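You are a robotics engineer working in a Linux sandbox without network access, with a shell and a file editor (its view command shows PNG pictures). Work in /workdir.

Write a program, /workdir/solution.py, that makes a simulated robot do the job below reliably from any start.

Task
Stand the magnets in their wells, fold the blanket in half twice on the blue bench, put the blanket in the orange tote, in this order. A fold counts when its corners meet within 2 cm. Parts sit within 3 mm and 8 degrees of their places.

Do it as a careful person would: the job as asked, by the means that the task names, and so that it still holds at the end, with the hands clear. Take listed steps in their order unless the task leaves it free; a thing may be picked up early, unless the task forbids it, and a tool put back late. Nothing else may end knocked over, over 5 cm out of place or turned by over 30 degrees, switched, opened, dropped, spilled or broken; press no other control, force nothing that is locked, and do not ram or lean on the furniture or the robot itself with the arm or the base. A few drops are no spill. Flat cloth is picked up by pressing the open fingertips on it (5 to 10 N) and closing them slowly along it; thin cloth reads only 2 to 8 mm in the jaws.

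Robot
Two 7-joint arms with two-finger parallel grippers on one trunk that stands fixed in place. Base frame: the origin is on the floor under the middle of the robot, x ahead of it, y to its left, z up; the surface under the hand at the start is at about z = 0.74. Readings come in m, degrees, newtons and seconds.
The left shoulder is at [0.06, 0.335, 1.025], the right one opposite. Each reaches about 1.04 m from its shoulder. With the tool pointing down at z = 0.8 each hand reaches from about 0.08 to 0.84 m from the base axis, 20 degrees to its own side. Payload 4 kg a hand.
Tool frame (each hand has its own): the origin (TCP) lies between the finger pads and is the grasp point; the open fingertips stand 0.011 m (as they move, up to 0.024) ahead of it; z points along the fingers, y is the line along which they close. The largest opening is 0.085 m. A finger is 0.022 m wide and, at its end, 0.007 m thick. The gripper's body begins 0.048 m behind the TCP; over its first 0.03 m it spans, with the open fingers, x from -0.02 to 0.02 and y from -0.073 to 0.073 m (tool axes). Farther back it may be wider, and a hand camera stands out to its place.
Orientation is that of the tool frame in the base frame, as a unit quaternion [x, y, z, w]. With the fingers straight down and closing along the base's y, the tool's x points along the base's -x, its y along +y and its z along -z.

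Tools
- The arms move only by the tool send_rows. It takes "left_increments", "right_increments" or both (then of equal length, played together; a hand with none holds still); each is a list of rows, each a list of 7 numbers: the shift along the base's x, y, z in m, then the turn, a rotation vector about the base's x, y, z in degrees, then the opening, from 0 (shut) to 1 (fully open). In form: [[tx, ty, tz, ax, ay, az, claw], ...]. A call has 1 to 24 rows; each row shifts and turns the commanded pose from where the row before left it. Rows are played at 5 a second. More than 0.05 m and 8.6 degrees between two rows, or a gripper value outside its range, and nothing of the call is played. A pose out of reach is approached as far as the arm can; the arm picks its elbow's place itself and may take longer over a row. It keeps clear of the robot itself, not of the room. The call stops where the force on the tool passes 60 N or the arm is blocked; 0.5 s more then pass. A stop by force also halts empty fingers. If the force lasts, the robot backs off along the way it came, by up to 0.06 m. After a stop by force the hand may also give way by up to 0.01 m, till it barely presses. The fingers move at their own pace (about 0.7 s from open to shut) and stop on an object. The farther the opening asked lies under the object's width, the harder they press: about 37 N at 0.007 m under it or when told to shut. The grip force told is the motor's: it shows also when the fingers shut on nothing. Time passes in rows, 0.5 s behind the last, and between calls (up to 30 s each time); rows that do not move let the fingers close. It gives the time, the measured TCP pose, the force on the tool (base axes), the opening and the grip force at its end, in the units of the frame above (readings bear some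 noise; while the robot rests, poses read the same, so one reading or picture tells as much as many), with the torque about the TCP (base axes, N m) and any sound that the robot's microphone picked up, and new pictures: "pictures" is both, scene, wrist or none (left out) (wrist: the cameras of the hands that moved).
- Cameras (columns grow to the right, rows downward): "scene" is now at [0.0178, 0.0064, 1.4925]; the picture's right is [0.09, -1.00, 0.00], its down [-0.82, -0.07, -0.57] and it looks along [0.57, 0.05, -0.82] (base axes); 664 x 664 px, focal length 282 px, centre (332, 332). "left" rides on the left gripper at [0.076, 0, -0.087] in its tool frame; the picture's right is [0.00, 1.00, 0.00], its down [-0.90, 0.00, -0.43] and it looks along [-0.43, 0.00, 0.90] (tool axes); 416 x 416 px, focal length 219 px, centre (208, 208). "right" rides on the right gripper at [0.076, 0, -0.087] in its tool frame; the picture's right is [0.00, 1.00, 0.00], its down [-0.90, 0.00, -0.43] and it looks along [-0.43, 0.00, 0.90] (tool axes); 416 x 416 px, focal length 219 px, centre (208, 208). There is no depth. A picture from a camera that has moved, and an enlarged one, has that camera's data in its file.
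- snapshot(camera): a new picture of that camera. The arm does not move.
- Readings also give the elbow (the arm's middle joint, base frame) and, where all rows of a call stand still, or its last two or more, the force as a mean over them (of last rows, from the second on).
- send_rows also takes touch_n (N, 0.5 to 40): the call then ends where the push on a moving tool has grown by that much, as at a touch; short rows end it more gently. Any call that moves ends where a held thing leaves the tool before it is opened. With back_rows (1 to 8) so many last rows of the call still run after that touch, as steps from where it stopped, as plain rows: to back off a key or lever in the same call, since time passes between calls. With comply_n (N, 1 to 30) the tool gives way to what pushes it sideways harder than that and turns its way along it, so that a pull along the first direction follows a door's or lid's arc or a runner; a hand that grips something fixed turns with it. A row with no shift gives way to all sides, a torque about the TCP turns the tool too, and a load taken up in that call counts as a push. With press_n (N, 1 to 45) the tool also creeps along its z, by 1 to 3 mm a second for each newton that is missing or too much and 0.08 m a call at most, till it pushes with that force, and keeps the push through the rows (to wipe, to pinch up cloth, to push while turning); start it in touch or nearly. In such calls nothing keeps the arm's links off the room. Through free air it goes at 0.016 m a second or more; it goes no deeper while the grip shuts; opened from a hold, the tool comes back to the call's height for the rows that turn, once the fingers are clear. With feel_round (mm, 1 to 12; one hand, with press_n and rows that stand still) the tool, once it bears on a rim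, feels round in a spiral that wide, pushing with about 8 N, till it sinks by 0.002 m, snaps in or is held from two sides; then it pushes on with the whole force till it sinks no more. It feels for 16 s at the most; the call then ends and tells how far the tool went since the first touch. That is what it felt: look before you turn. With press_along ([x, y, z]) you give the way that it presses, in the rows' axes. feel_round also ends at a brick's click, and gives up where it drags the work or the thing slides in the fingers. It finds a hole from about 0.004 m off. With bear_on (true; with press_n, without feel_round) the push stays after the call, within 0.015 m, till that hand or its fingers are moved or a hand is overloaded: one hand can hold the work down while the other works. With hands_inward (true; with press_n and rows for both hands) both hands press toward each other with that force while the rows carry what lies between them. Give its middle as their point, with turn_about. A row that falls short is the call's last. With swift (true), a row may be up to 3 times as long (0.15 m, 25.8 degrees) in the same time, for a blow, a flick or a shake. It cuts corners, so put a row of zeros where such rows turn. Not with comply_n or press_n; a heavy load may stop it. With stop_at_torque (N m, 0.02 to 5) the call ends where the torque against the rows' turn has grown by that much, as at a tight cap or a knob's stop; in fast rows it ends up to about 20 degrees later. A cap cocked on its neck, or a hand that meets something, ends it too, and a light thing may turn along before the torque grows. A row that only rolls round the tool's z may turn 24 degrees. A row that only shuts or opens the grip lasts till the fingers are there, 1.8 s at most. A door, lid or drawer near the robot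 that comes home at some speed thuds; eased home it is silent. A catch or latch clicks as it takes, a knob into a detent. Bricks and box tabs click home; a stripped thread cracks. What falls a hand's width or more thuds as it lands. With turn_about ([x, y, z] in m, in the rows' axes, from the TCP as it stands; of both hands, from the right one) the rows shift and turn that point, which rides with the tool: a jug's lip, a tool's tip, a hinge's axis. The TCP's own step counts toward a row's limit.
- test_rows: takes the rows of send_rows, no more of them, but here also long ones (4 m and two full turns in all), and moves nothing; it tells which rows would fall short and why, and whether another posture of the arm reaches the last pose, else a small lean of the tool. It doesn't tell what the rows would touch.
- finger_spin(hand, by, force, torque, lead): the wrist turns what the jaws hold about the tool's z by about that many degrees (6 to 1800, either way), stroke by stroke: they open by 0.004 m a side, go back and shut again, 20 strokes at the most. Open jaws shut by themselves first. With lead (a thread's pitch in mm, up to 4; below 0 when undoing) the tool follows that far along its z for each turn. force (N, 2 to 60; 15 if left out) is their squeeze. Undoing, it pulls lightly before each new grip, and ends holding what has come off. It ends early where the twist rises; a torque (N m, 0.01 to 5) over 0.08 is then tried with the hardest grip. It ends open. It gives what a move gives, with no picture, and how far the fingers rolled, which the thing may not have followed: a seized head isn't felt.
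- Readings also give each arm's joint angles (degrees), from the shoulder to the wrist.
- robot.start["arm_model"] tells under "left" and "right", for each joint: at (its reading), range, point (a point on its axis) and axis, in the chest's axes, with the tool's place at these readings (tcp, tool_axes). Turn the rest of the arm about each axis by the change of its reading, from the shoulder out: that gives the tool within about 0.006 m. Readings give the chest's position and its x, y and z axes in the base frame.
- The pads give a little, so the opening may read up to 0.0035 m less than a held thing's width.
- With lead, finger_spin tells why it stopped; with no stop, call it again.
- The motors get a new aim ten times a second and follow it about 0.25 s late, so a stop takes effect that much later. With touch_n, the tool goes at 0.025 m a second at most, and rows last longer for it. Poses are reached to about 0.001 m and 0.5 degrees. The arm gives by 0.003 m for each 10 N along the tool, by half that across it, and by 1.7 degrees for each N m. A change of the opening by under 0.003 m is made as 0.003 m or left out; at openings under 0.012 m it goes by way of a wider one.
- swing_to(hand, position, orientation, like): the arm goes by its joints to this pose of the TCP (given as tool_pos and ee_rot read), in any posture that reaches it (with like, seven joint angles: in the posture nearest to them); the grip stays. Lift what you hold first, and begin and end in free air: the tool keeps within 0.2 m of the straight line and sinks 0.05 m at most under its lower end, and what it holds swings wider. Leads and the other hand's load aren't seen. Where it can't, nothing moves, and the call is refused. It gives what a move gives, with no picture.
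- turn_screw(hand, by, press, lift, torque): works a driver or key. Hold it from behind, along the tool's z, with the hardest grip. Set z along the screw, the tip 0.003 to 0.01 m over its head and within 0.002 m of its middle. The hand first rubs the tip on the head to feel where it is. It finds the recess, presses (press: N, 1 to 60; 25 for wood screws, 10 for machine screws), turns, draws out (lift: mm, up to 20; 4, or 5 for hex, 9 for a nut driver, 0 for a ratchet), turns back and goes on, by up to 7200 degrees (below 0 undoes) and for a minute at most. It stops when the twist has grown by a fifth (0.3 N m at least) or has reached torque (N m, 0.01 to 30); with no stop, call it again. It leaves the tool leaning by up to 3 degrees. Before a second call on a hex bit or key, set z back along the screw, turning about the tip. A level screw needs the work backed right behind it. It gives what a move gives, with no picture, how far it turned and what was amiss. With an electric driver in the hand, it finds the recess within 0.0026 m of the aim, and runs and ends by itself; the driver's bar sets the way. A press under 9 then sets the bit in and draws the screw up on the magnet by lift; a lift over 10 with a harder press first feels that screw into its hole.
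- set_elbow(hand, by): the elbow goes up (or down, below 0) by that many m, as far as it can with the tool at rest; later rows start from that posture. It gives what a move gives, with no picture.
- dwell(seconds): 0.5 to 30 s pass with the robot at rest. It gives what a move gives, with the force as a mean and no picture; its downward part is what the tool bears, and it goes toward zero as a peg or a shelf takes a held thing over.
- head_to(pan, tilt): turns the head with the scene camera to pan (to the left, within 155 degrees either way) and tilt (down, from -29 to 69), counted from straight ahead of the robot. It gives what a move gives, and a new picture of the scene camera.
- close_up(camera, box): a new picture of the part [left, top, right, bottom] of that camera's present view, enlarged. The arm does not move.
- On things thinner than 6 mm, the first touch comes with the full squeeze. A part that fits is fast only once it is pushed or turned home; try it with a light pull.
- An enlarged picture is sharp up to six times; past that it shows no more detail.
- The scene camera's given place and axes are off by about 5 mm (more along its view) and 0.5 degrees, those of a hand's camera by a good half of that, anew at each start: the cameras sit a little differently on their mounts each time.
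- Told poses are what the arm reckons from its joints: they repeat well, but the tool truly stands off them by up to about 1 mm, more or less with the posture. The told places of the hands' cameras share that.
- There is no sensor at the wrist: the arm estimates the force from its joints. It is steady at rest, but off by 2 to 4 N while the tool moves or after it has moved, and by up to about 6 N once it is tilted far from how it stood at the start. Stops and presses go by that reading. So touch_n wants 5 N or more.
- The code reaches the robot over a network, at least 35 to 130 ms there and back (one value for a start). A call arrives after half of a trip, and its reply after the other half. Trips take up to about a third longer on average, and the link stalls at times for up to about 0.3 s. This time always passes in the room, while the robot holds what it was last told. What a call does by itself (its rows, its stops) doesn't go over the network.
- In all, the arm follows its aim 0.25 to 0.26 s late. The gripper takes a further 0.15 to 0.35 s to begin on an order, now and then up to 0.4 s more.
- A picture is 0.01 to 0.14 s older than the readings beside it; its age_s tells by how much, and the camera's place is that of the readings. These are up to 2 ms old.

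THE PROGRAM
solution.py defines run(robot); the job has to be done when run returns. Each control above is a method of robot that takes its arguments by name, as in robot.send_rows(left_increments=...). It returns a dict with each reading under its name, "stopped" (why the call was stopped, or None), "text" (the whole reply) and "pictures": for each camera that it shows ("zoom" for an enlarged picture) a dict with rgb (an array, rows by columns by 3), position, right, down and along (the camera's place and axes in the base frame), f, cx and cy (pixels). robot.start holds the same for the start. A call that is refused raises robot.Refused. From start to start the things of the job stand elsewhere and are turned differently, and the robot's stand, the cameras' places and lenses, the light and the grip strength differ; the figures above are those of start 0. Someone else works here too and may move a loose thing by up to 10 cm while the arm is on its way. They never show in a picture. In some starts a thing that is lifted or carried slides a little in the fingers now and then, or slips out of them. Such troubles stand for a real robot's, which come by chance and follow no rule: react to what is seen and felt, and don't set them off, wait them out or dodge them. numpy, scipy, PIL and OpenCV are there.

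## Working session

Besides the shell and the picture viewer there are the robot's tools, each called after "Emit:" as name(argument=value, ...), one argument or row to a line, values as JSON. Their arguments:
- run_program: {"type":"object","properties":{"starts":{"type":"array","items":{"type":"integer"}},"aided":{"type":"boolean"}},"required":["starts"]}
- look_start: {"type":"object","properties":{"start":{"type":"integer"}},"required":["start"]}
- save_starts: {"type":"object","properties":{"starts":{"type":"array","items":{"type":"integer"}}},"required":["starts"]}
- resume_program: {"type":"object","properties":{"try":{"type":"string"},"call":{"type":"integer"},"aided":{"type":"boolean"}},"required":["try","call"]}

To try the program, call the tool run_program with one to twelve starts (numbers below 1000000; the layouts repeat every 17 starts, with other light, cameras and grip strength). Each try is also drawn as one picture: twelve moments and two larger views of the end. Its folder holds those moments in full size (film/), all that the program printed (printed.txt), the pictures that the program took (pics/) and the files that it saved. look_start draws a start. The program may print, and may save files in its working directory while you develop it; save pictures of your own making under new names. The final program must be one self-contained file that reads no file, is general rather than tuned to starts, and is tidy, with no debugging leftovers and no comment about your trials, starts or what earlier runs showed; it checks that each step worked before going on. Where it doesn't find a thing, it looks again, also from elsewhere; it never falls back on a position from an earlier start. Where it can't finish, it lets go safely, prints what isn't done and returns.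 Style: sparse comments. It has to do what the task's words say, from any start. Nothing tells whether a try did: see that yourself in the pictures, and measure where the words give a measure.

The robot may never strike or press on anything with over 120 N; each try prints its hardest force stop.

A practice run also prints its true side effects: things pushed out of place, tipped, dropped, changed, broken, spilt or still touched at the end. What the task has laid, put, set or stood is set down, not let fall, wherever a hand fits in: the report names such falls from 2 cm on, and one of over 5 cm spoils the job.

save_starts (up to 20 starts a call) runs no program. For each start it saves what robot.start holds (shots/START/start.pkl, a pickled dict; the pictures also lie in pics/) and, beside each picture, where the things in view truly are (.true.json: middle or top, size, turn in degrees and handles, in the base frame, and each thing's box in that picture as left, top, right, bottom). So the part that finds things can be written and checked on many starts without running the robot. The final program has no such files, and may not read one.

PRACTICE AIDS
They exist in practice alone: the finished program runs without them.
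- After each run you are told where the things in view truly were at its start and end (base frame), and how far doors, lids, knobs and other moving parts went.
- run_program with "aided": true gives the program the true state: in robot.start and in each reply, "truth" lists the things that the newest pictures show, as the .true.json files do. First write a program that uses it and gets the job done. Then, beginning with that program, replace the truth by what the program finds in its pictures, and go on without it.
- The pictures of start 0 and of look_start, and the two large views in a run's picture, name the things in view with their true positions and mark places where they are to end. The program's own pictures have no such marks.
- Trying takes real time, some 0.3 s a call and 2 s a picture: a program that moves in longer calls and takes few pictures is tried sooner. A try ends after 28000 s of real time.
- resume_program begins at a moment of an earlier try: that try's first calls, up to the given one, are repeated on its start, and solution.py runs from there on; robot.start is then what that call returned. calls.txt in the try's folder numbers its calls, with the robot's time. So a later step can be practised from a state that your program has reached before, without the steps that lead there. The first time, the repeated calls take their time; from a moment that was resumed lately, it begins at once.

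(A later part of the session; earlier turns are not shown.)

```bash
cd /workdir && ls && wc -l dev/*.py && cat build.sh && cat dev/core.py
```

```text
__pycache__
build.sh
dev
pics
runs
shots
solution.py
start0
v
var.sh
    47 dev/base0.py
   105 dev/base1.py
    23 dev/bench_truth.py
    20 dev/chk_plan.py
   586 dev/cloth.py
   423 dev/cloth_old.py
   580 dev/cloth_v2.py
   594 dev/cloth_v3.py
   573 dev/cloth_v4.py
   550 dev/cloth_v5.py
   544 dev/cloth_v6.py
   569 dev/cloth_v7.py
   450 dev/core.py
   323 dev/core_v2.py
   451 dev/core_v3.py
    38 dev/dbg.py
    30 dev/e1.py
    26 dev/e2.py
    56 dev/e3.py
    39 dev/e4.py
    36 dev/e5.py
    44 dev/e6.py
   234 dev/magnets.py
    13 dev/mont.py
    22 dev/off.py
    20 dev/resume.py
   139 dev/room.py
    16 dev/t1.py
    38 dev/t10.py
    43 dev/t11.py
    15 dev/t12.py
    12 dev/t13.py
    45 dev/t14.py
    37 dev/t15.py
    39 dev/t16.py
    32 dev/t17.py
    26 dev/t18.py
    43 dev/t19.py
    18 dev/t2.py
    13 dev/t20.py
    54 dev/t21.py
    61 dev/t22.py
    58 dev/t23.py
    55 dev/t24.py
    57 dev/t25.py
    43 dev/t26.py
    56 dev/t27.py
    14 dev/t3.py
    46 dev/t4.py
    25 dev/t5.py
    41 dev/t6.py
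    57 dev/t7.py
    27 dev/t8.py
    26 dev/t9.py
  7532 total
#!/bin/sh
cat dev/core.py dev/room.py dev/magnets.py dev/cloth.py dev/dbg.py dev/resume.py ${1:-dev/t1.py} > solution.py && python3 -m py_compile solution.py
"""Stand the magnets in their wells, fold the blanket twice, and lay it in the tote."""
import collections
import itertools
import math

import cv2
import numpy as np
from scipy import ndimage, optimize
from scipy.spatial.transform import Rotation

HANDS = ('left', 'right')
SIDE = {'left': 1, 'right': -1}
OTHER = {'left': 'right', 'right': 'left'}
UP = np.array([0.0, 0.0, 1.0])

SHOULDER = {h: np.array([0.06, 0.335 * SIDE[h], 1.025]) for h in HANDS}
UPPER_ARM, FOREARM, WRIST_TO_TIP = 0.421, 0.314, 0.333
TIP = 0.024
STROKE = 0.085
TOP = 0.74
BENCH_TINT = np.array([0.75, 0.91, 1.0])


class Setback(Exception):
    """A step did not work out."""


# ---------------------------------------------------------------- geometry
# A pose is [x, y, z, heading, tilt, bank]: the place of the shut fingertips, the way the hand's
# camera faces, and how far the fingers point from straight down to that way and to its right.

def norm(v):
    return np.linalg.norm(v, axis=-1)


def unit(v):
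    return v / norm(v)[..., None]


def way(degrees):
    a = np.radians(degrees)
    return np.stack([np.cos(a), np.sin(a), np.zeros_like(a)], -1)


def heading(v):
    return np.degrees(np.arctan2(v[..., 1], v[..., 0]))


def wrap(degrees):
    return (degrees + 180) % 360 - 180


def at(p, z):
    q = np.array(p, float)
    q[..., 2] = z
    return q


class Frame:
    """A place and a way on the bench top; several at once if they are arrays."""

    def __init__(self, origin, az):
        self.origin, self.az = origin, np.asarray(az, float)
        self.ahead, self.left = way(az), way(az + 90)

    def __call__(self, ahead, left=0.0, up=0.0):
        return self.origin + ahead * self.ahead + left * self.left + up * UP

    def __getitem__(self, index):
        return Frame(self.origin[index], self.az[index])

    def shifted(self, ahead, up=0.0):
        return Frame(self(ahead, 0, up), self.az)

    def local(self, points):
        d = points[..., :3] - self.origin
        return d @ self.ahead, d @ self.left


def grid(centre, radius, cell):
    ticks = np.arange(-radius, radius, cell)
    return centre + np.stack([*np.meshgrid(ticks, ticks, indexing='ij'), np.zeros((len(ticks),) * 2)], -1)


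def pose(p, az, tilt, bank=0):
    p = np.asarray(p, float)
    return np.stack(np.broadcast_arrays(p[..., 0], p[..., 1], p[..., 2], az, tilt, bank), -1)


def moved(q, by):
    return q + np.concatenate([by, np.zeros_like(by)], -1)


def axes(q):
    t, b = np.radians(q[..., 4:5]), np.radians(q[..., 5:6])
    f, down = way(q[..., 3]), way(q[..., 3] - 90) * np.sin(b) - UP * np.cos(b)
    x, z = f * np.cos(t) - down * np.sin(t), f * np.sin(t) + down * np.cos(t)
    return x, np.cross(z, x), z


def rotation(q):
    return Rotation.from_matrix(np.stack(axes(q), -1))


def outward(hand, p):
    return heading(p[..., :3] - SHOULDER[hand])


def joints(hand, q):
    """Wrist and raised elbow for a pose."""
    wrist = q[..., :3] - WRIST_TO_TIP * axes(q)[2]
    span = norm(wrist - SHOULDER[hand])[..., None]
    along = (wrist - SHOULDER[hand]) / span
    foot = np.clip((UPPER_ARM ** 2 - FOREARM ** 2 + span ** 2) / (2 * span), 0, UPPER_ARM)
    lift = unit(UP - along[..., 2:] * along)
    return wrist, SHOULDER[hand] + foot * along + np.sqrt(UPPER_ARM ** 2 - foot ** 2) * lift


def posture(hand, q):
    """Rough joint angles for a pose, with the elbow up."""
    wrist, elbow = joints(hand, q)
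    az = outward(hand, wrist)
    upper, fore, tool = (math.degrees(math.atan2(v @ way(az), v[2])) % 360
                         for v in (elbow - SHOULDER[hand], wrist - elbow, axes(q)[2]))
    roll = SIDE[hand] * (az - heading(axes(q)[1]) - 90)
    return [float(wrap(a)) for a in (-SIDE[hand] * az, upper, 0, fore - upper, 0, max(wrap(tool - fore), 10), roll)]


def strain(hand, q):
    """0 where the arm is at ease, 1 near the end of a joint's range."""
    wrist, elbow = joints(hand, q)
    span = norm(wrist - SHOULDER[hand])
    bend = np.degrees(np.arccos(np.clip((unit(wrist - elbow) * axes(q)[2]).sum(-1), -1, 1)))
    turn = np.abs(wrap(q[..., 3] - outward(hand, wrist)))
    parts = [(span - 0.63) / 0.09, (span - 0.7) / 0.01, (0.36 - span) / 0.09, (0.3 - span) / 0.02,
             (bend - 85) / 27, (turn - 100) / 50]
    return sum(np.maximum(p, 0) ** 2 for p in parts)


def straightness(hand, q):
    """Grows as the wrist nears its straight posture, where it may flip over."""
    wrist, elbow = joints(hand, q)
    out = way(outward(hand, wrist))
    fore, tool = (np.degrees(np.arctan2((v * out).sum(-1), -v[..., 2])) for v in (wrist - elbow, axes(q)[2]))
    return (np.maximum(20 - (fore - tool), 0) / 50) ** 2


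def choices(hand, p, az=None, tilt=25, tilts=(0, 40), swing=0, roll=0):
    """Poses at each point p round the wished heading and tilt, and their costs."""
    p = np.asarray(p, float)
    az = outward(hand, p) if az is None else np.broadcast_to(az, p.shape[:-1])
    grid = np.meshgrid(np.arange(-swing, swing + 1, 15), np.arange(tilts[0], tilts[1] + 1, 10 if roll else 5),
                       np.arange(-roll, roll + 1, 15))
    turns, leans, rolls = (a.ravel() for a in grid)
    q = pose(p[..., None, :], az[..., None] + turns, leans, rolls)
    return q, strain(hand, q) + straightness(hand, q) + (turns / 150) ** 2 + ((leans - tilt) / 80) ** 2 + (rolls / 45) ** 2


def pick(poses, index):
    return np.take_along_axis(poses, index[..., None, None], -2)[..., 0, :]


def easiest(hand, p, *wishes, **freedom):
    """The least strained of the choices, and its cost."""
    q, cost = choices(hand, p, *wishes, **freedom)
    return pick(q, cost.argmin(-1)), cost.min(-1)


HAND_BALLS = np.array([  # tool x, tool y, distance behind the tips, radius
    [0, 0, 0.02, 0.022], [0, 0.04, 0.075, 0.03], [0, -0.04, 0.075, 0.03], [0, 0, 0.13, 0.045],
    [0.076, 0, 0.125, 0.03], [0.06, 0, 0.175, 0.045], [0, 0, 0.2, 0.045], [0, 0, 0.27, 0.045], [0, 0, 0.333, 0.055]])
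RADII = np.r_[HAND_BALLS[:, 3], np.full(7, 0.055)]


def balls(hand, q):
    x, y, z = (a[..., None, :] for a in axes(q))
    wrist, elbow = (a[..., None, :] for a in joints(hand, q))
    s = np.array([0.25, 0.5, 0.75, 1.0])[:, None]
    b = HAND_BALLS
    return np.concatenate([q[..., None, :3] + b[:, :1] * x + b[:, 1:2] * y - b[:, 2:3] * z,
                           wrist + s * (elbow - wrist), elbow + s[:3] * (SHOULDER[hand] - elbow)], -2)


def clearance(poses):
    """Free space between the two arms."""
    a, b = (balls(h, poses[h]) for h in HANDS)
    squares = (a * a).sum(-1)[..., :, None] + (b * b).sum(-1)[..., None, :] - 2 * a @ b.swapaxes(-1, -2)
    return (np.sqrt(abs(squares)) - (RADII[:, None] + RADII)).min((-1, -2))


# ---------------------------------------------------------------- pictures

Patch = collections.namedtuple('Patch', 'middle radius roundness points')


def rings(mask):
    """The outlines of a mask's patches as (column, row), largest first."""
    found = cv2.findContours(mask.astype(np.uint8), cv2.RETR_EXTERNAL, cv2.CHAIN_APPROX_NONE)[0]
    return [ring[:, 0] for ring in sorted(found, key=cv2.contourArea, reverse=True)]


def filled(ring, like):
    return cv2.fillPoly(np.zeros(like.shape, np.uint8), [ring], 1) > 0


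class View:
    def __init__(self, picture, gain=1.0, shift=(0, 0, 0)):
        self.rgb = np.asarray(picture['rgb'])
        self.axes = np.array([picture['right'], picture['down'], picture['along']], float)
        self.place = np.asarray(picture['position'], float) + shift @ self.axes
        self.f = picture['f']
        self.centre = np.array([picture['cx'], picture['cy']]) - 0.5
        soft = cv2.GaussianBlur(self.rgb.astype(np.float32), (0, 0), 0.8) * gain + 2
        self.r, self.g, self.b = np.moveaxis(soft, -1, 0)

    def pixel(self, points):
        d = (points - self.place) @ self.axes.T
        return self.centre + self.f * d[..., :2] / np.maximum(d[..., 2:], 1e-3)

    def shows(self, points, border=6):
        px = self.pixel(points)
        return ((px > border) & (px < self.rgb.shape[0] - border)).all(-1)

    def ray(self, pixels):
        d = (np.asarray(pixels, float) - self.centre) / self.f
        return d @ self.axes[:2] + self.axes[2]

    def ground(self, pixels, z=TOP):
        ray = self.ray(pixels)
        return self.place + ray * (z - self.place[2]) / np.minimum(ray[..., 2:], -0.05)

    def sample(self, image, points, outside=0.0):
        px = self.pixel(points)
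        return ndimage.map_coordinates(image.astype(np.float32), [px[..., 1], px[..., 0]], order=1, cval=outside)

    def yellow(self):
        return (self.b < 0.8 * self.g) & (self.g > 0.68 * self.r) & (self.g < 0.99 * self.r) & (self.r > 35)

    def orange(self):
        return (self.g < 0.68 * self.r) & (self.b < 0.9 * self.g) & (self.r > 60)

    def pale_blue(self):
        tinted = (self.r < 0.84 * self.b) & (self.g > 0.83 * self.b) & (self.g < 0.99 * self.b) & (self.g > 65)
        return tinted & (self.g > 0.68 * np.median(self.g[tinted])) if tinted.any() else tinted

    def deep_blue(self):
        return (self.r < 0.6 * self.b) & (self.g < 0.78 * self.b) & (self.b > 45)

    def patches(self, mask, z):
        """The patches of a mask, laid onto a level."""
        labels, _ = ndimage.label(mask)
        for pixels in ndimage.value_indices(labels, ignore_value=0).values():
            points = self.ground(np.stack(pixels[::-1], -1), z)
            areas = ((points - self.place) @ self.axes[2]) ** 3 / (self.f ** 2 * (self.place[2] - z))
            middle = np.average(points, 0, areas)
            radius = math.sqrt(abs(areas.sum()) / math.pi)
            yield Patch(middle, radius, radius / max(norm(points - middle).max(), radius), points)

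    def white_balance(self):
        """Gains that give the bench, the bluest wide surface, its true tint."""
        lit = np.stack([self.r, self.g, self.b], -1)[(self.g > 60) & (self.b < 250)]
        tint = lit[:, 0] / lit[:, 2]
        gain = BENCH_TINT / np.median(lit[tint < 1.08 * np.percentile(tint, 4)], 0)
        return gain / gain[1]

    def mount_error(self, tcp, turn, gap):
        """How far the camera sits off its told place, from the open fingers' outline; None if that is not clear."""
        pads = tcp + turn.apply([[x, s * gap / 2, z] for s in (-1, 1)
                                 for x, z in ((0.011, 0.011), (-0.011, 0.011), (-0.011, -0.02))])
        px = self.pixel(pads).reshape(2, 3, 2)
        rows = np.arange(int(px[0, 0, 1]) + 14, int(px[0, 1, 1]) + 26)
        edges = []
        for (column, _), s in zip(px[:, 1], (-1, 1)):
            columns = int(column) + s * np.arange(-14, 28)
            strip = self.rgb[rows[:, None], columns].sum(-1).astype(float)
            level = (strip[:, :4].mean(1) + np.percentile(strip, 15, axis=1)) / 2
            first = np.maximum((strip < level[:, None]).argmax(1), 1)
            light, dark = (strip[np.arange(len(rows)), first + k] for k in (-1, 0))
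            edges.append(columns[first] - s * (level - dark) / np.maximum(light - dark, 1))

        def misfit(shift):
            outline = self.pixel(pads - shift @ self.axes).reshape(2, 3, 2)
            return np.concatenate([np.interp(rows, p[:, 1], p[:, 0]) - e for p, e in zip(outline, edges)])

        fit = optimize.least_squares(misfit, np.zeros(3), x_scale=0.001, loss='cauchy', f_scale=0.5)
        return fit.x if np.percentile(abs(fit.fun), 90) < 0.8 else None


# ---------------------------------------------------------------- motion

class Arms:
    def __init__(self, robot):
        self.robot = robot
        self.now = robot.start
        self.claw = {h: 1.0 for h in HANDS}
        self.gain, self.shift = {}, {}
        scene = View(robot.start['pictures']['scene'])
        self.focus = scene.ground(scene.centre)

    def call(self, name, **arguments):
        try:
            reply = getattr(self.robot, name)(**arguments)
        except self.robot.Refused as refusal:
            raise Setback(f'{name} was refused: {refusal}') from refusal
        if 'left_tool_pos' in reply:
            self.now = reply
        return reply

    def look(self, camera, reply=None):
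        """A camera's view, from a reply if it holds one; the camera is calibrated as soon as a view allows it."""
        if not reply or camera not in reply['pictures']:
            reply = self.call('snapshot', camera=camera)
        picture = reply['pictures'][camera]
        if camera not in self.gain:
            self.gain[camera] = View(picture).white_balance()
        if camera in HANDS and camera not in self.shift and reply is self.now and self.gap(camera) > STROKE - 0.0005:
            shift = View(picture).mount_error(self.now[camera + '_tool_pos'], self.turned(camera), self.gap(camera))
            print('shift', camera, shift, self.gain[camera])
            if shift is not None:
                self.shift[camera] = shift
        return View(picture, self.gain[camera], self.shift.get(camera, (0, 0, 0)))

    def gap(self, hand):
        return self.now[hand + '_finger_gap']

    def holds(self, hand):
        return self.claw[hand] == 0 and self.gap(hand) > 0.001

    def turned(self, hand):
        return Rotation.from_quat(self.now[hand + '_ee_rot'])

    def tip(self, hand):
        return np.array(self.now[hand + '_tool_pos']) + self.turned(hand).apply([0, 0, TIP])

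    def pose(self, hand):
        x, y, z = self.turned(hand).as_matrix().T
        az = heading(y) + 90
        tilt = math.degrees(math.atan2(z @ way(az), x @ way(az)))
        return pose(self.tip(hand), wrap(az), tilt, math.degrees(math.asin(y[2])))

    def play(self, rows, pictures='none', **options):
        count = len(next(iter(rows.values())))
        for i in range(0, count, 24):
            part = {h + '_increments': np.asarray(r[i:i + 24], float).tolist() for h, r in rows.items()}
            reply = self.call('send_rows', pictures=pictures if i + 24 >= count else 'none', **part, **options)
            if reply['stopped']:
                break
        return reply

    def route(self, ways, step=0.045, ease=False):
        """Poses of both hands, row by row, along the given waypoints."""
        knots = {}
        for h, points in ways.items():
            k = np.array([self.pose(h), *points])
            out = outward(h, k)
            k[:, 3] = out + wrap(k[:, 3] - out)
            knots[h] = k
        legs = [np.diff(k, axis=0) for k in knots.values()]
        length = np.max([np.maximum(norm(d[:, :3]) / step, norm(d[:, 3:]) / 7.5) for d in legs], 0)
        marks = np.r_[0, np.cumsum(length + 1e-6)]
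        pace = np.ones(math.ceil(marks[-1]))
        if ease and len(pace) > 1:
            pace = np.r_[0.25, 0.6, pace[1:], 0.6, 0.25]
        times = np.r_[0, np.cumsum(pace)] / pace.sum() * marks[-1]
        return {h: np.stack([np.interp(times, marks, k[:, i]) for i in range(6)], 1) for h, k in knots.items()}

    def room(self, track):
        """Free space between the arms at each row of a route."""
        return clearance({h: track.get(h, self.pose(h)) for h in HANDS})

    def glide(self, ways, step=0.045, rest=0, ease=True, pictures='none', **options):
        """Moves the hands together through their waypoints, and checks that they got there."""
        track = self.route(ways, step, ease)
        room = self.room(track)
        if room[1:].min() < min(0.0, room[0] - 0.003):
            raise Setback('the arms would meet')
        rows = {}
        for h, q in track.items():
            turn = Rotation.concatenate([self.turned(h), rotation(q[1:])])
            place = q[:, :3] - turn.apply([0, 0, TIP])
            steps = np.c_[np.diff(place, axis=0), (turn[1:] * turn[:-1].inv()).as_rotvec(degrees=True)]
            steps[:, 3:] /= np.maximum(norm(steps[:, 3:]) / 8.5, 1)[:, None]
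            steps = np.r_[steps, np.zeros((rest, 6))]
            rows[h] = np.c_[steps, np.full(len(steps), self.claw[h])]
        reply = self.play(rows, pictures, **options)
        if not options and any(norm(self.tip(h) - q[-1, :3]) > 0.02 for h, q in track.items()):
            raise Setback('a hand did not get to its place')
        return reply

    def go(self, hand, *points, **options):
        return self.glide({hand: points}, **options)

    def view_from(self, hand, *points, rest=0):
        return self.look(hand, self.go(hand, *points, rest=rest, pictures='wrist'))

    def swing(self, hand, q):
        """Goes by the joints, to a posture with the elbow up and the wrist mid-range."""
        turn = rotation(q)
        self.call('swing_to', hand=hand, position=(q[:3] - turn.apply([0, 0, TIP])).tolist(),
                  orientation=turn.as_quat().tolist(), like=posture(hand, q))
        if norm(self.tip(hand) - q[:3]) > 0.02:
            raise Setback('a hand did not get to its place')

    def at_ease(self, hand):
        angles = self.now[hand + '_joint angles']
        sag = norm(self.now[hand + '_elbow'] - joints(hand, self.pose(hand))[1])
        return sag < 0.12 and angles[5] > 0 and max(abs(angles[2]), abs(angles[4])) < 80

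    def grip(self, hands, opening):
        for h in hands:
            self.claw[h] = min(opening / STROKE, 1.0)
        self.play({h: [[0] * 6 + [self.claw[h]]] for h in hands})

    def rest_pose(self, hand):
        p = SHOULDER[hand] + 0.5 * way(outward(hand, self.focus) + SIDE[hand] * 40)
        return pose(at(p, 1.06), outward(hand, p), 25)

    def rise(self, *hands, z=0.88):
        low = {h: [moved(self.pose(h), (z - self.tip(h)[2]) * UP)] for h in hands if self.tip(h)[2] < z - 0.01}
        if low:
            self.glide(low)

    def reach(self, goals, pictures='none'):
        """Takes the open hands to their poses or else their rests; by way of these if they are in each other's way."""
        for h in HANDS:
            self.claw[h] = 1.0
        goals = {h: goals.get(h, self.rest_pose(h)) for h in HANDS}
        cramped = [h for h in HANDS if not self.at_ease(h)]
        direct = self.room(self.route({h: [goals[h]] for h in HANDS}))
        if cramped or direct.min() < min(0.04, direct[0] - 0.005, direct[-1] - 0.005):
            self.rise(*HANDS)
            for h in sorted(HANDS, key=lambda h: -self.room(self.route({h: [self.rest_pose(h)]})).min()):
                (self.swing if h in cramped else self.go)(h, self.rest_pose(h))
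        moving = [h for h in HANDS if norm(self.tip(h) - goals[h][:3]) > 0.005 or self.gap(h) < STROKE - 0.003
                  or (self.turned(h).inv() * rotation(goals[h])).magnitude() > 0.03]
        return self.glide({h: [goals[h]] for h in moving or HANDS}, pictures=pictures)

    def view_at(self, hand, q):
        return self.look(hand, self.reach({hand: q}, 'wrist'))


def eye(hand, centre, height):
    """A pose from which the hand's camera looks down on a point."""
    return easiest(hand, at(centre, TOP + height) - 0.03 * way(outward(hand, centre)), tilts=(0, 70))[0]


def nearer(point):
    """The hand that gets to a point more easily."""
    return min(HANDS, key=lambda h: easiest(h, point, tilts=(0, 40 + 100 * (point[2] - TOP)))[1]
               + 0.2 * norm(point - SHOULDER[h]))
```

```bash
cd /workdir && cat dev/room.py dev/magnets.py
```

```text
# ---------------------------------------------------------------- the tote and the bench

RIM, FLOOR = 0.032, 0.004


class Tote(Frame):
    """The tote's middle and long axis, as one view shows them."""

    def __init__(self, view, az):
        ring = next(iter(rings(view.orange())), None)
        if ring is None:
            raise Setback('the tote is not in view')
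        rim = view.ground(ring, TOP + RIM)
        centre, size, turn = cv2.minAreaRect(rim[:, :2].astype(np.float32))
        self.width, self.length = sorted(size)
        if not 0.12 < self.width < self.length < 0.6:
            raise Setback('the tote is not in view')
        turn += 90 * (size[0] < size[1])
        super().__init__(np.r_[centre, TOP], az + wrap(2 * (turn - az)) / 2)
        hull = cv2.contourArea(cv2.convexHull(rim[:, :2].astype(np.float32)))
        self.whole = view.shows(rim, 3).all() and hull > 0.94 * self.width * self.length

    def outside(self, points):
        """How far points lie outside the rim."""
        ahead, left = self.local(points)
        return np.maximum(abs(ahead) - self.length / 2, abs(left) - self.width / 2)

    def divider(self, well):
        """Where along the tote the wall behind the row of wells stands."""
        ahead = self.local(well)[0]
        return 2 * ahead - math.copysign(self.length / 2, ahead)


def sight_tote(arms):
    """The tote as the scene camera shows it."""
    view = arms.look('scene')
    pan = float(heading(view.axes[2]))
    for turn in (35, -35, 70, -70, 0):
        try:
            return Tote(view, pan)
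        except Setback:
            view = arms.look('scene', arms.call('head_to', pan=pan + turn, tilt=50))
    raise Setback('the tote was not found')


def survey_tote(arms, tote):
    """The tote and a view of it from above."""
    hand = nearer(tote(0, 0, 0.33))
    for back, aside in ((0.1, 0), (0.12, 0), (0.15, 0.06), (0.15, -0.06), (0.05, 0)):
        spot = tote.origin - back * way(outward(hand, tote.origin)) + aside * tote.left
        arms.rise(*HANDS, z=TOP + 0.08)
        view = arms.view_at(hand, eye(hand, spot, 0.3))
        try:
            tote = Tote(view, tote.az)
        except Setback:
            arms.reach({})
            tote = sight_tote(arms)
            continue
        print('tote', tote.origin, tote.az, tote.length, tote.width, tote.whole)
        if tote.whole and norm(tote.origin - spot) < back + 0.06:
            return tote, view
    raise Setback('got no clear view of the tote')


class Bench:
    """A map of the blue bench: its near edge, the blanket's place, and the room round that."""
    CELL, RADIUS = 0.005, 0.9

    def __init__(self, views, centre, tote):
        self.tote = tote
        self.cells = cells = grid(at(centre, TOP), self.RADIUS, self.CELL)
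        blue = ndimage.binary_opening(np.any([v.sample(v.pale_blue(), cells) > 0.5 for v in views], 0), iterations=2)
        if not blue.any():
            raise Setback('the bench is not in view')
        ring = rings(ndimage.binary_closing(blue, iterations=4))[0]
        hull = filled(cv2.convexHull(ring), blue)
        yellow = np.any([v.sample(v.yellow(), cells) > 0.5 for v in views], 0) & hull & ~blue
        heap = next(iter(rings(ndimage.binary_opening(yellow, iterations=2))), None)
        if heap is None:
            raise Setback('the blanket is not in view')
        heap = filled(heap, blue)
        self.heap = cells[heap].mean(0)
        free = (blue | ndimage.binary_dilation(heap, iterations=4)) & hull
        free = ~ndimage.binary_opening(~free, iterations=2, border_value=1) | (tote.outside(cells) < 0.03) & hull
        self.space = self.CELL * (ndimage.distance_transform_edt(free) - ndimage.distance_transform_edt(~free) - 2)
        self.clutter = self.CELL * ndimage.distance_transform_edt(~ndimage.binary_opening(hull & ~free, iterations=3))
        self.front = self.near_edge(ring)
        self.ahead = self.front.ahead
        spots = cells[::3, ::3].reshape(-1, 3)
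        self.spots = spots[(self.room(spots) > 0.012) & (norm(spots - self.heap) < 0.55)]
        self.middle = self.spots[self.room(self.spots).argmax()]

    def near_edge(self, ring):
        rim = self.cells[ring[:, 1], ring[:, 0]]
        corners = cv2.approxPolyDP(cv2.convexHull(ring), 3, True)[:, 0]
        corners = self.cells[corners[:, 1], corners[:, 0]]
        sides = [line(a, b) for a, b in zip(corners, np.roll(corners, 1, 0))]
        sides = [Frame(f.origin, f.az + 180 * (f.local(self.heap)[0] < 0)) for f in sides]
        f = max(sides, key=lambda f: (f.origin @ f.ahead > 0) * (abs(f.local(rim)[0]) < 0.015).sum())
        ahead, left = f.local(rim[abs(f.local(rim)[0]) < 0.02])
        slope, offset = np.polyfit(left, ahead, 1)
        return Frame(f(offset + 2 * self.CELL), wrap(f.az - math.degrees(slope)))

    def read(self, field, points):
        index = (points[..., :2] - self.cells[0, 0, :2]) / self.CELL
        values = ndimage.map_coordinates(field, index.reshape(-1, 2).T, order=1, mode='nearest')
        return values.reshape(index.shape[:-1])

    def room(self, points):
        """How far points lie from anything that is not free bench."""
        return np.minimum(self.read(self.space, points), self.tote.outside(points))

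    def headroom(self, centres, radii):
        """How far the lowest of some balls is above what stands on the bench."""
        outside = self.tote.outside(centres)
        floor = np.where(abs(outside) < 0.7 * radii + 0.004, RIM + 0.004, (outside < 0) * 0.008)
        floor = np.where(self.read(self.clutter, centres) < radii, 0.13, floor)
        return (centres[..., 2] - radii - TOP - floor).min(-1)

    def edge(self, margin):
        """Frames along the near edge that have free bench to both sides."""
        along = self.front.local(self.heap)[1] + np.arange(-0.5, 0.5, 0.01)[:, None]
        room = np.min([self.room(self.front(a, along + s * margin)) for a in (0.04, 0.14, 0.24) for s in (-1, 0, 1)], 0)
        along = along[room >= min(room.max(), 0.004)]
        return Frame(self.front(0, along), np.full(len(along), self.front.az))


def line(left, right):
    return Frame((left + right) / 2, heading(left - right) - 90)


def survey_bench(arms, tote):
    """Maps the bench from the head and both hands."""
    reply = arms.reach({}, pictures='both')
    bench = Bench([arms.look(camera, reply) for camera in ('scene', *HANDS)], arms.focus, tote)
    arms.focus = bench.middle
    return bench


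# ---------------------------------------------------------------- the magnets

KNOB, KNOB_LEVEL, WELL, WELL_DEPTH, WELL_LEVEL = 0.011, 0.029, 0.017, 0.01, 0.011
CARRY = 0.047


def knobs(view, level=KNOB_LEVEL):
    return [p for p in view.patches(view.deep_blue(), TOP + level) if 0.65 * KNOB < p.radius < 1.6 * KNOB]


def wells(view):
    red = view.r - (view.g + view.b) / 2
    floors = (view.r > 1.2 * view.g) & (red > 15) & (red > 0.45 * ndimage.maximum_filter(red, 7))
    return [p for p in view.patches(floors, TOP + WELL_LEVEL) if 0.75 * WELL < p.radius < 1.2 * WELL and p.roundness > 0.75]


def apart(a, b):
    return norm((a - b)[..., :2])


def nearest(patches, point):
    best = min(patches, key=lambda p: apart(p.middle, point), default=None)
    if best is None or apart(best.middle, point) > 0.02:
        raise Setback('a magnet or a well is not where it was seen')
    return best


def lying_way(knob):
    """The way from the stem to the knob of a magnet that lies on its side."""
    spread = knob.points - knob.middle
    along, across = np.linalg.svd(spread, full_matrices=False)[2][:2]
    return along * np.sign((spread @ along) @ (spread @ across) ** 2)


def gripping(point, az, tilt, foot):
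    """The pose in which the fingertips hold the knob of a magnet that stands at a point."""
    q = pose(at(point, TOP + foot + KNOB_LEVEL), az, tilt)
    return moved(q, 0.011 * axes(q)[2])


def peering(point, az, tilt):
    """A pose from which the hand's camera looks steeply down on a point, past the fingers."""
    q = pose(at(point, TOP + 0.075), az, np.minimum(tilt, 30))
    x, _, z = axes(q)
    slant = np.radians(np.clip(0, q[..., 4:5] - 20, q[..., 4:5] + 8))
    return moved(q, at(0.111 * z - 0.076 * x, 0) - 0.15 * np.tan(slant) * way(q[..., 3]))


class Magnets:
    def __init__(self, arms, tote):
        self.arms, self.tote = arms, tote
        self.seats = []

    def loose(self, view):
        """The magnets in view that have not been stood in a well."""
        return [p.middle for p in knobs(view) if self.tote.outside(p.middle) < 0.25
                and all(apart(p.middle, self.tote(*seat)) > 0.01 for seat in self.seats)]

    def survey(self):
        """The loose magnets and the empty wells."""
        self.tote, view = survey_tote(self.arms, self.tote)
        seen = [p.middle for p in knobs(view, FLOOR + KNOB_LEVEL)]
        self.seats = [seat for seat in self.seats if any(apart(p, self.tote(*seat)) < 0.006 for p in seen)]
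        print('survey', len(self.seats), np.array(self.loose(view)).ravel(), len(wells(view)))
        return self.loose(view), [p.middle for p in wells(view) if self.tote.outside(p.middle) < -WELL]

    def search(self):
        """Looks for loose magnets all round the tote."""
        for ahead, left in ((0.2, 0), (-0.25, 0), (0, -0.25), (0, 0.3), (0.25, -0.2), (0.25, 0.3)):
            spot = self.tote(ahead, left, 0.3)
            hand = nearer(spot)
            q = eye(hand, spot, 0.3)
            if strain(hand, q) < 1:
                loose = [p for p in self.loose(self.arms.view_at(hand, q)) if self.tote.outside(p) > 0]
                if loose:
                    return loose
        return []

    def foot(self, magnet):
        return FLOOR * (self.tote.outside(magnet) < 0)

    def effort(self, hand, q):
        idle = OTHER[hand]
        return (strain(hand, q) + straightness(hand, q) + (wrap(q[..., 3] - outward(hand, q)) / 250) ** 2
                + 5 * (clearance({hand: q, idle: self.arms.rest_pose(idle)}) < 0.08))

    def plan(self, magnet, well, others):
        """The hand, its tilt, and its headings at the magnet and at the well."""
        tote, tilts = self.tote, np.arange(-25, 41, 5)
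        picks = gripping(magnet, (tote.az + np.arange(0, 360, 15))[:, None], tilts, 0)
        drops = gripping(well, (tote.az + np.arange(0, 360, 90))[:, None], tilts, FLOOR)
        x, y, z = (a[..., None, :] for a in axes(picks))
        edges = np.array(list(itertools.product((-0.011, 0, 0.011), (-0.028, -0.018, 0.018, 0.028), (0, 0.02))))
        fingers = picks[..., None, :3] + edges[:, :1] * x + edges[:, 1:2] * y - edges[:, 2:] * z
        divider = abs(tote.local(fingers)[0] - tote.divider(well)) + np.maximum(tote.outside(fingers), 0)
        room = np.min([abs(tote.outside(fingers)), divider, *(apart(fingers, p) - KNOB for p in others)], 0).min(-1)
        plans = []
        for h in HANDS:
            pick_cost, drop_cost = (self.effort(h, q) + strain(h, peering(p, q[..., 3], tilts))
                                    for q, p in ((picks, magnet), (drops, well)))
            pick_cost += (np.maximum(0.012 - room, 0) / 0.008) ** 2
            drop_cost[1::2] += 0.15
            cost = pick_cost.min(0) + drop_cost.min(0) + (tilts / 45) ** 2
            i = cost.argmin()
            plans.append((cost[i], h, tilts[i], picks[pick_cost[:, i].argmin(), i, 3], drops[drop_cost[:, i].argmin(), i, 3]))
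        print('plan', min(plans))
        return min(plans)[1:]

    def calibrate(self, hand):
        for spot in (self.tote(0.1, 0.25), self.tote(0.05), self.tote(0, 0.2), self.tote(0.3, 0.2)):
            if hand not in self.arms.shift:
                self.arms.view_at(hand, eye(hand, spot, 0.1))

    def carry(self, hand, *points, **options):
        self.arms.go(hand, *points, **options)
        if not self.arms.holds(hand):
            raise Setback('the magnet slipped out')

    def grasp(self, hand, q):
        """Comes down round the knob and grips it."""
        arms = self.arms
        arms.go(hand, moved(q, 0.045 * UP), moved(q, 0.028 * UP))
        arms.go(hand, q, step=0.005, ease=False, touch_n=8)
        if arms.tip(hand)[2] > q[2] + 0.011:
            raise Setback('something is in the way of the fingers')
        arms.grip([hand], 0)
        print('miss', q[:3] - arms.tip(hand), arms.gap(hand))
        if not KNOB < arms.gap(hand) < 2.4 * KNOB:
            raise Setback('missed the magnet')

    def lower(self, hand, q):
        """Comes down toward a pose until the magnet bears on something; gives the height that is left."""
        self.carry(hand, moved(q, -0.008 * UP), step=0.0025, ease=False, touch_n=7)
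        return self.arms.tip(hand)[2] - q[2]

    def bring(self, hand, q, up=0.02):
        """Carries the magnet over the tote's rim, and down to just above a pose."""
        here = self.arms.pose(hand)
        z = max(here[2], q[2] + CARRY - FLOOR)
        self.carry(hand, moved(here, (z - here[2]) * UP), moved(q, (z - q[2]) * UP), step=0.035)
        self.carry(hand, moved(q, up * UP), step=0.005, ease=False, touch_n=8)

    def set_upright(self, hand, view, magnet):
        """Lays a tipped magnet out on the tote's floor, where there is room to turn it onto its base."""
        arms, foot = self.arms, self.foot(magnet)
        knob = nearest(knobs(view, foot + KNOB), magnet)
        axis = lying_way(knob)
        flips, tilts = np.array([0, 180])[:, None, None], np.arange(0, 31, 10)[:, None]
        ways = self.tote.az + np.arange(0, 360, 15)
        spots = self.tote(0, 0, FLOOR) + 0.06 * way(ways)
        start = pose(at(knob.middle + 0.004 * axis, TOP + foot + 0.004), heading(axis) + flips, tilts)
        start[..., 2] += KNOB * np.sin(np.radians(tilts))
        rest = pose(spots, ways + flips, tilts)
        rest[..., 2] = start[..., 2] - foot + FLOOR
        under, over = pose(spots + 0.006 * UP, ways, -25), pose(spots + 0.03 * UP, ways, 55)
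        cost = sum(self.effort(hand, q) for q in (start, rest, under, over)) + (tilts / 30) ** 2
        i, j, k = np.unravel_index(cost.argmin(), cost.shape)
        print('upright', cost.min(), knob.middle, axis, start[i, j, 0], rest[i, j, k])
        arms.claw[hand] = 0.04 / STROKE
        self.grasp(hand, start[i, j, 0])
        self.bring(hand, rest[i, j, k], 0.008)
        self.lower(hand, rest[i, j, k])
        arms.grip([hand], 0.04)
        arms.rise(hand, z=TOP + 0.06)
        knob = nearest(knobs(arms.view_from(hand, peering(spots[k], ways[k], 0), rest=2), FLOOR + KNOB), spots[k])
        axis = lying_way(knob)
        self.grasp(hand, pose(at(knob.middle + 0.002 * axis, under[k, 2]), heading(axis), -25))
        self.bring(hand, over[k], 0.014)
        self.lower(hand, over[k])
        arms.grip([hand], 0.045)

    def insert(self, hand, q):
        """Lowers the held magnet into a well, trying round the aim if it lands on the rim."""
        self.bring(hand, q, WELL_DEPTH + 0.005)
        for offset in (np.zeros(3), *0.0017 * way(q[3] + np.array([0, 180, 60, 240, 120, 300]))):
            if offset.any():
                self.carry(hand, moved(self.arms.pose(hand), 0.004 * UP), moved(q, offset + (WELL_DEPTH + 0.005) * UP))
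            height = self.lower(hand, moved(q, offset))
            print('height', height, q[:3] - self.arms.tip(hand))
            if height < 0.7 * WELL_DEPTH:
                return
        raise Setback('the magnet did not go into its well')

    def move(self, magnet, well, others):
        """Looks closely at the well and at the magnet, and brings the one into the other."""
        arms, foot = self.arms, self.foot(magnet)
        hand, tilt, pick_az, drop_az = self.plan(magnet, well, others)
        self.calibrate(hand)
        arms.reach({hand: moved(peering(well, drop_az, tilt), 0.04 * UP)})
        arms.claw[hand] = (0.031 if foot else 0.036) / STROKE
        grip = None
        try:
            if well is not magnet:
                well = nearest(wells(arms.view_from(hand, peering(well, drop_az, tilt), rest=2)), well).middle
            view = arms.view_from(hand, peering(magnet, pick_az, tilt), rest=2)
            knob = nearest(knobs(view, foot + KNOB_LEVEL), magnet)
            print('knob', knob.middle, knob.radius, knob.roundness, 'well', well)
            if knob.roundness < 0.84:
                return self.set_upright(hand, view, knob.middle)
            q = gripping(knob.middle, pick_az, tilt, foot)
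            self.grasp(hand, q)
            grip = arms.pose(hand)
            ahead = (q - grip)[:3] @ way(pick_az)
            if well is magnet:
                grip = pose(self.tote(0, 0, grip[2] - TOP), pick_az, tilt)
                raise Setback('a magnet covers the last well')
            self.insert(hand, gripping(well - ahead * way(drop_az), drop_az, tilt, FLOOR + grip[2] - q[2]))
            self.seats.append(self.tote.local(well))
        except Setback as setback:
            print('setback', setback)
            if arms.holds(hand):
                grip = pose(self.tote(0, 0, 0.03), *arms.pose(hand)[3:]) if grip is None else grip
                self.bring(hand, grip, 0.012)
                self.lower(hand, moved(grip, -0.015 * UP))
        finally:
            arms.grip([hand], max(0.031, arms.gap(hand)))
            arms.rise(hand, z=TOP + 0.08)

    def stand(self):
        """Stands the magnets in the wells; tells whether all wells are full."""
        for _ in range(16):
            loose, empty = self.survey()
            empty = empty or [p for p in loose if self.tote.outside(p) < 0]
            if self.seats and not empty:
                return True
            loose = loose or self.search()
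            if not loose or not empty:
                break
            magnet = min(loose, key=self.tote.outside)
            others = [p for p in loose if p is not magnet] + [self.tote(*seat) for seat in self.seats]
            self.move(magnet, max(empty, key=lambda p: apart(p, magnet)), others)
        return False
```

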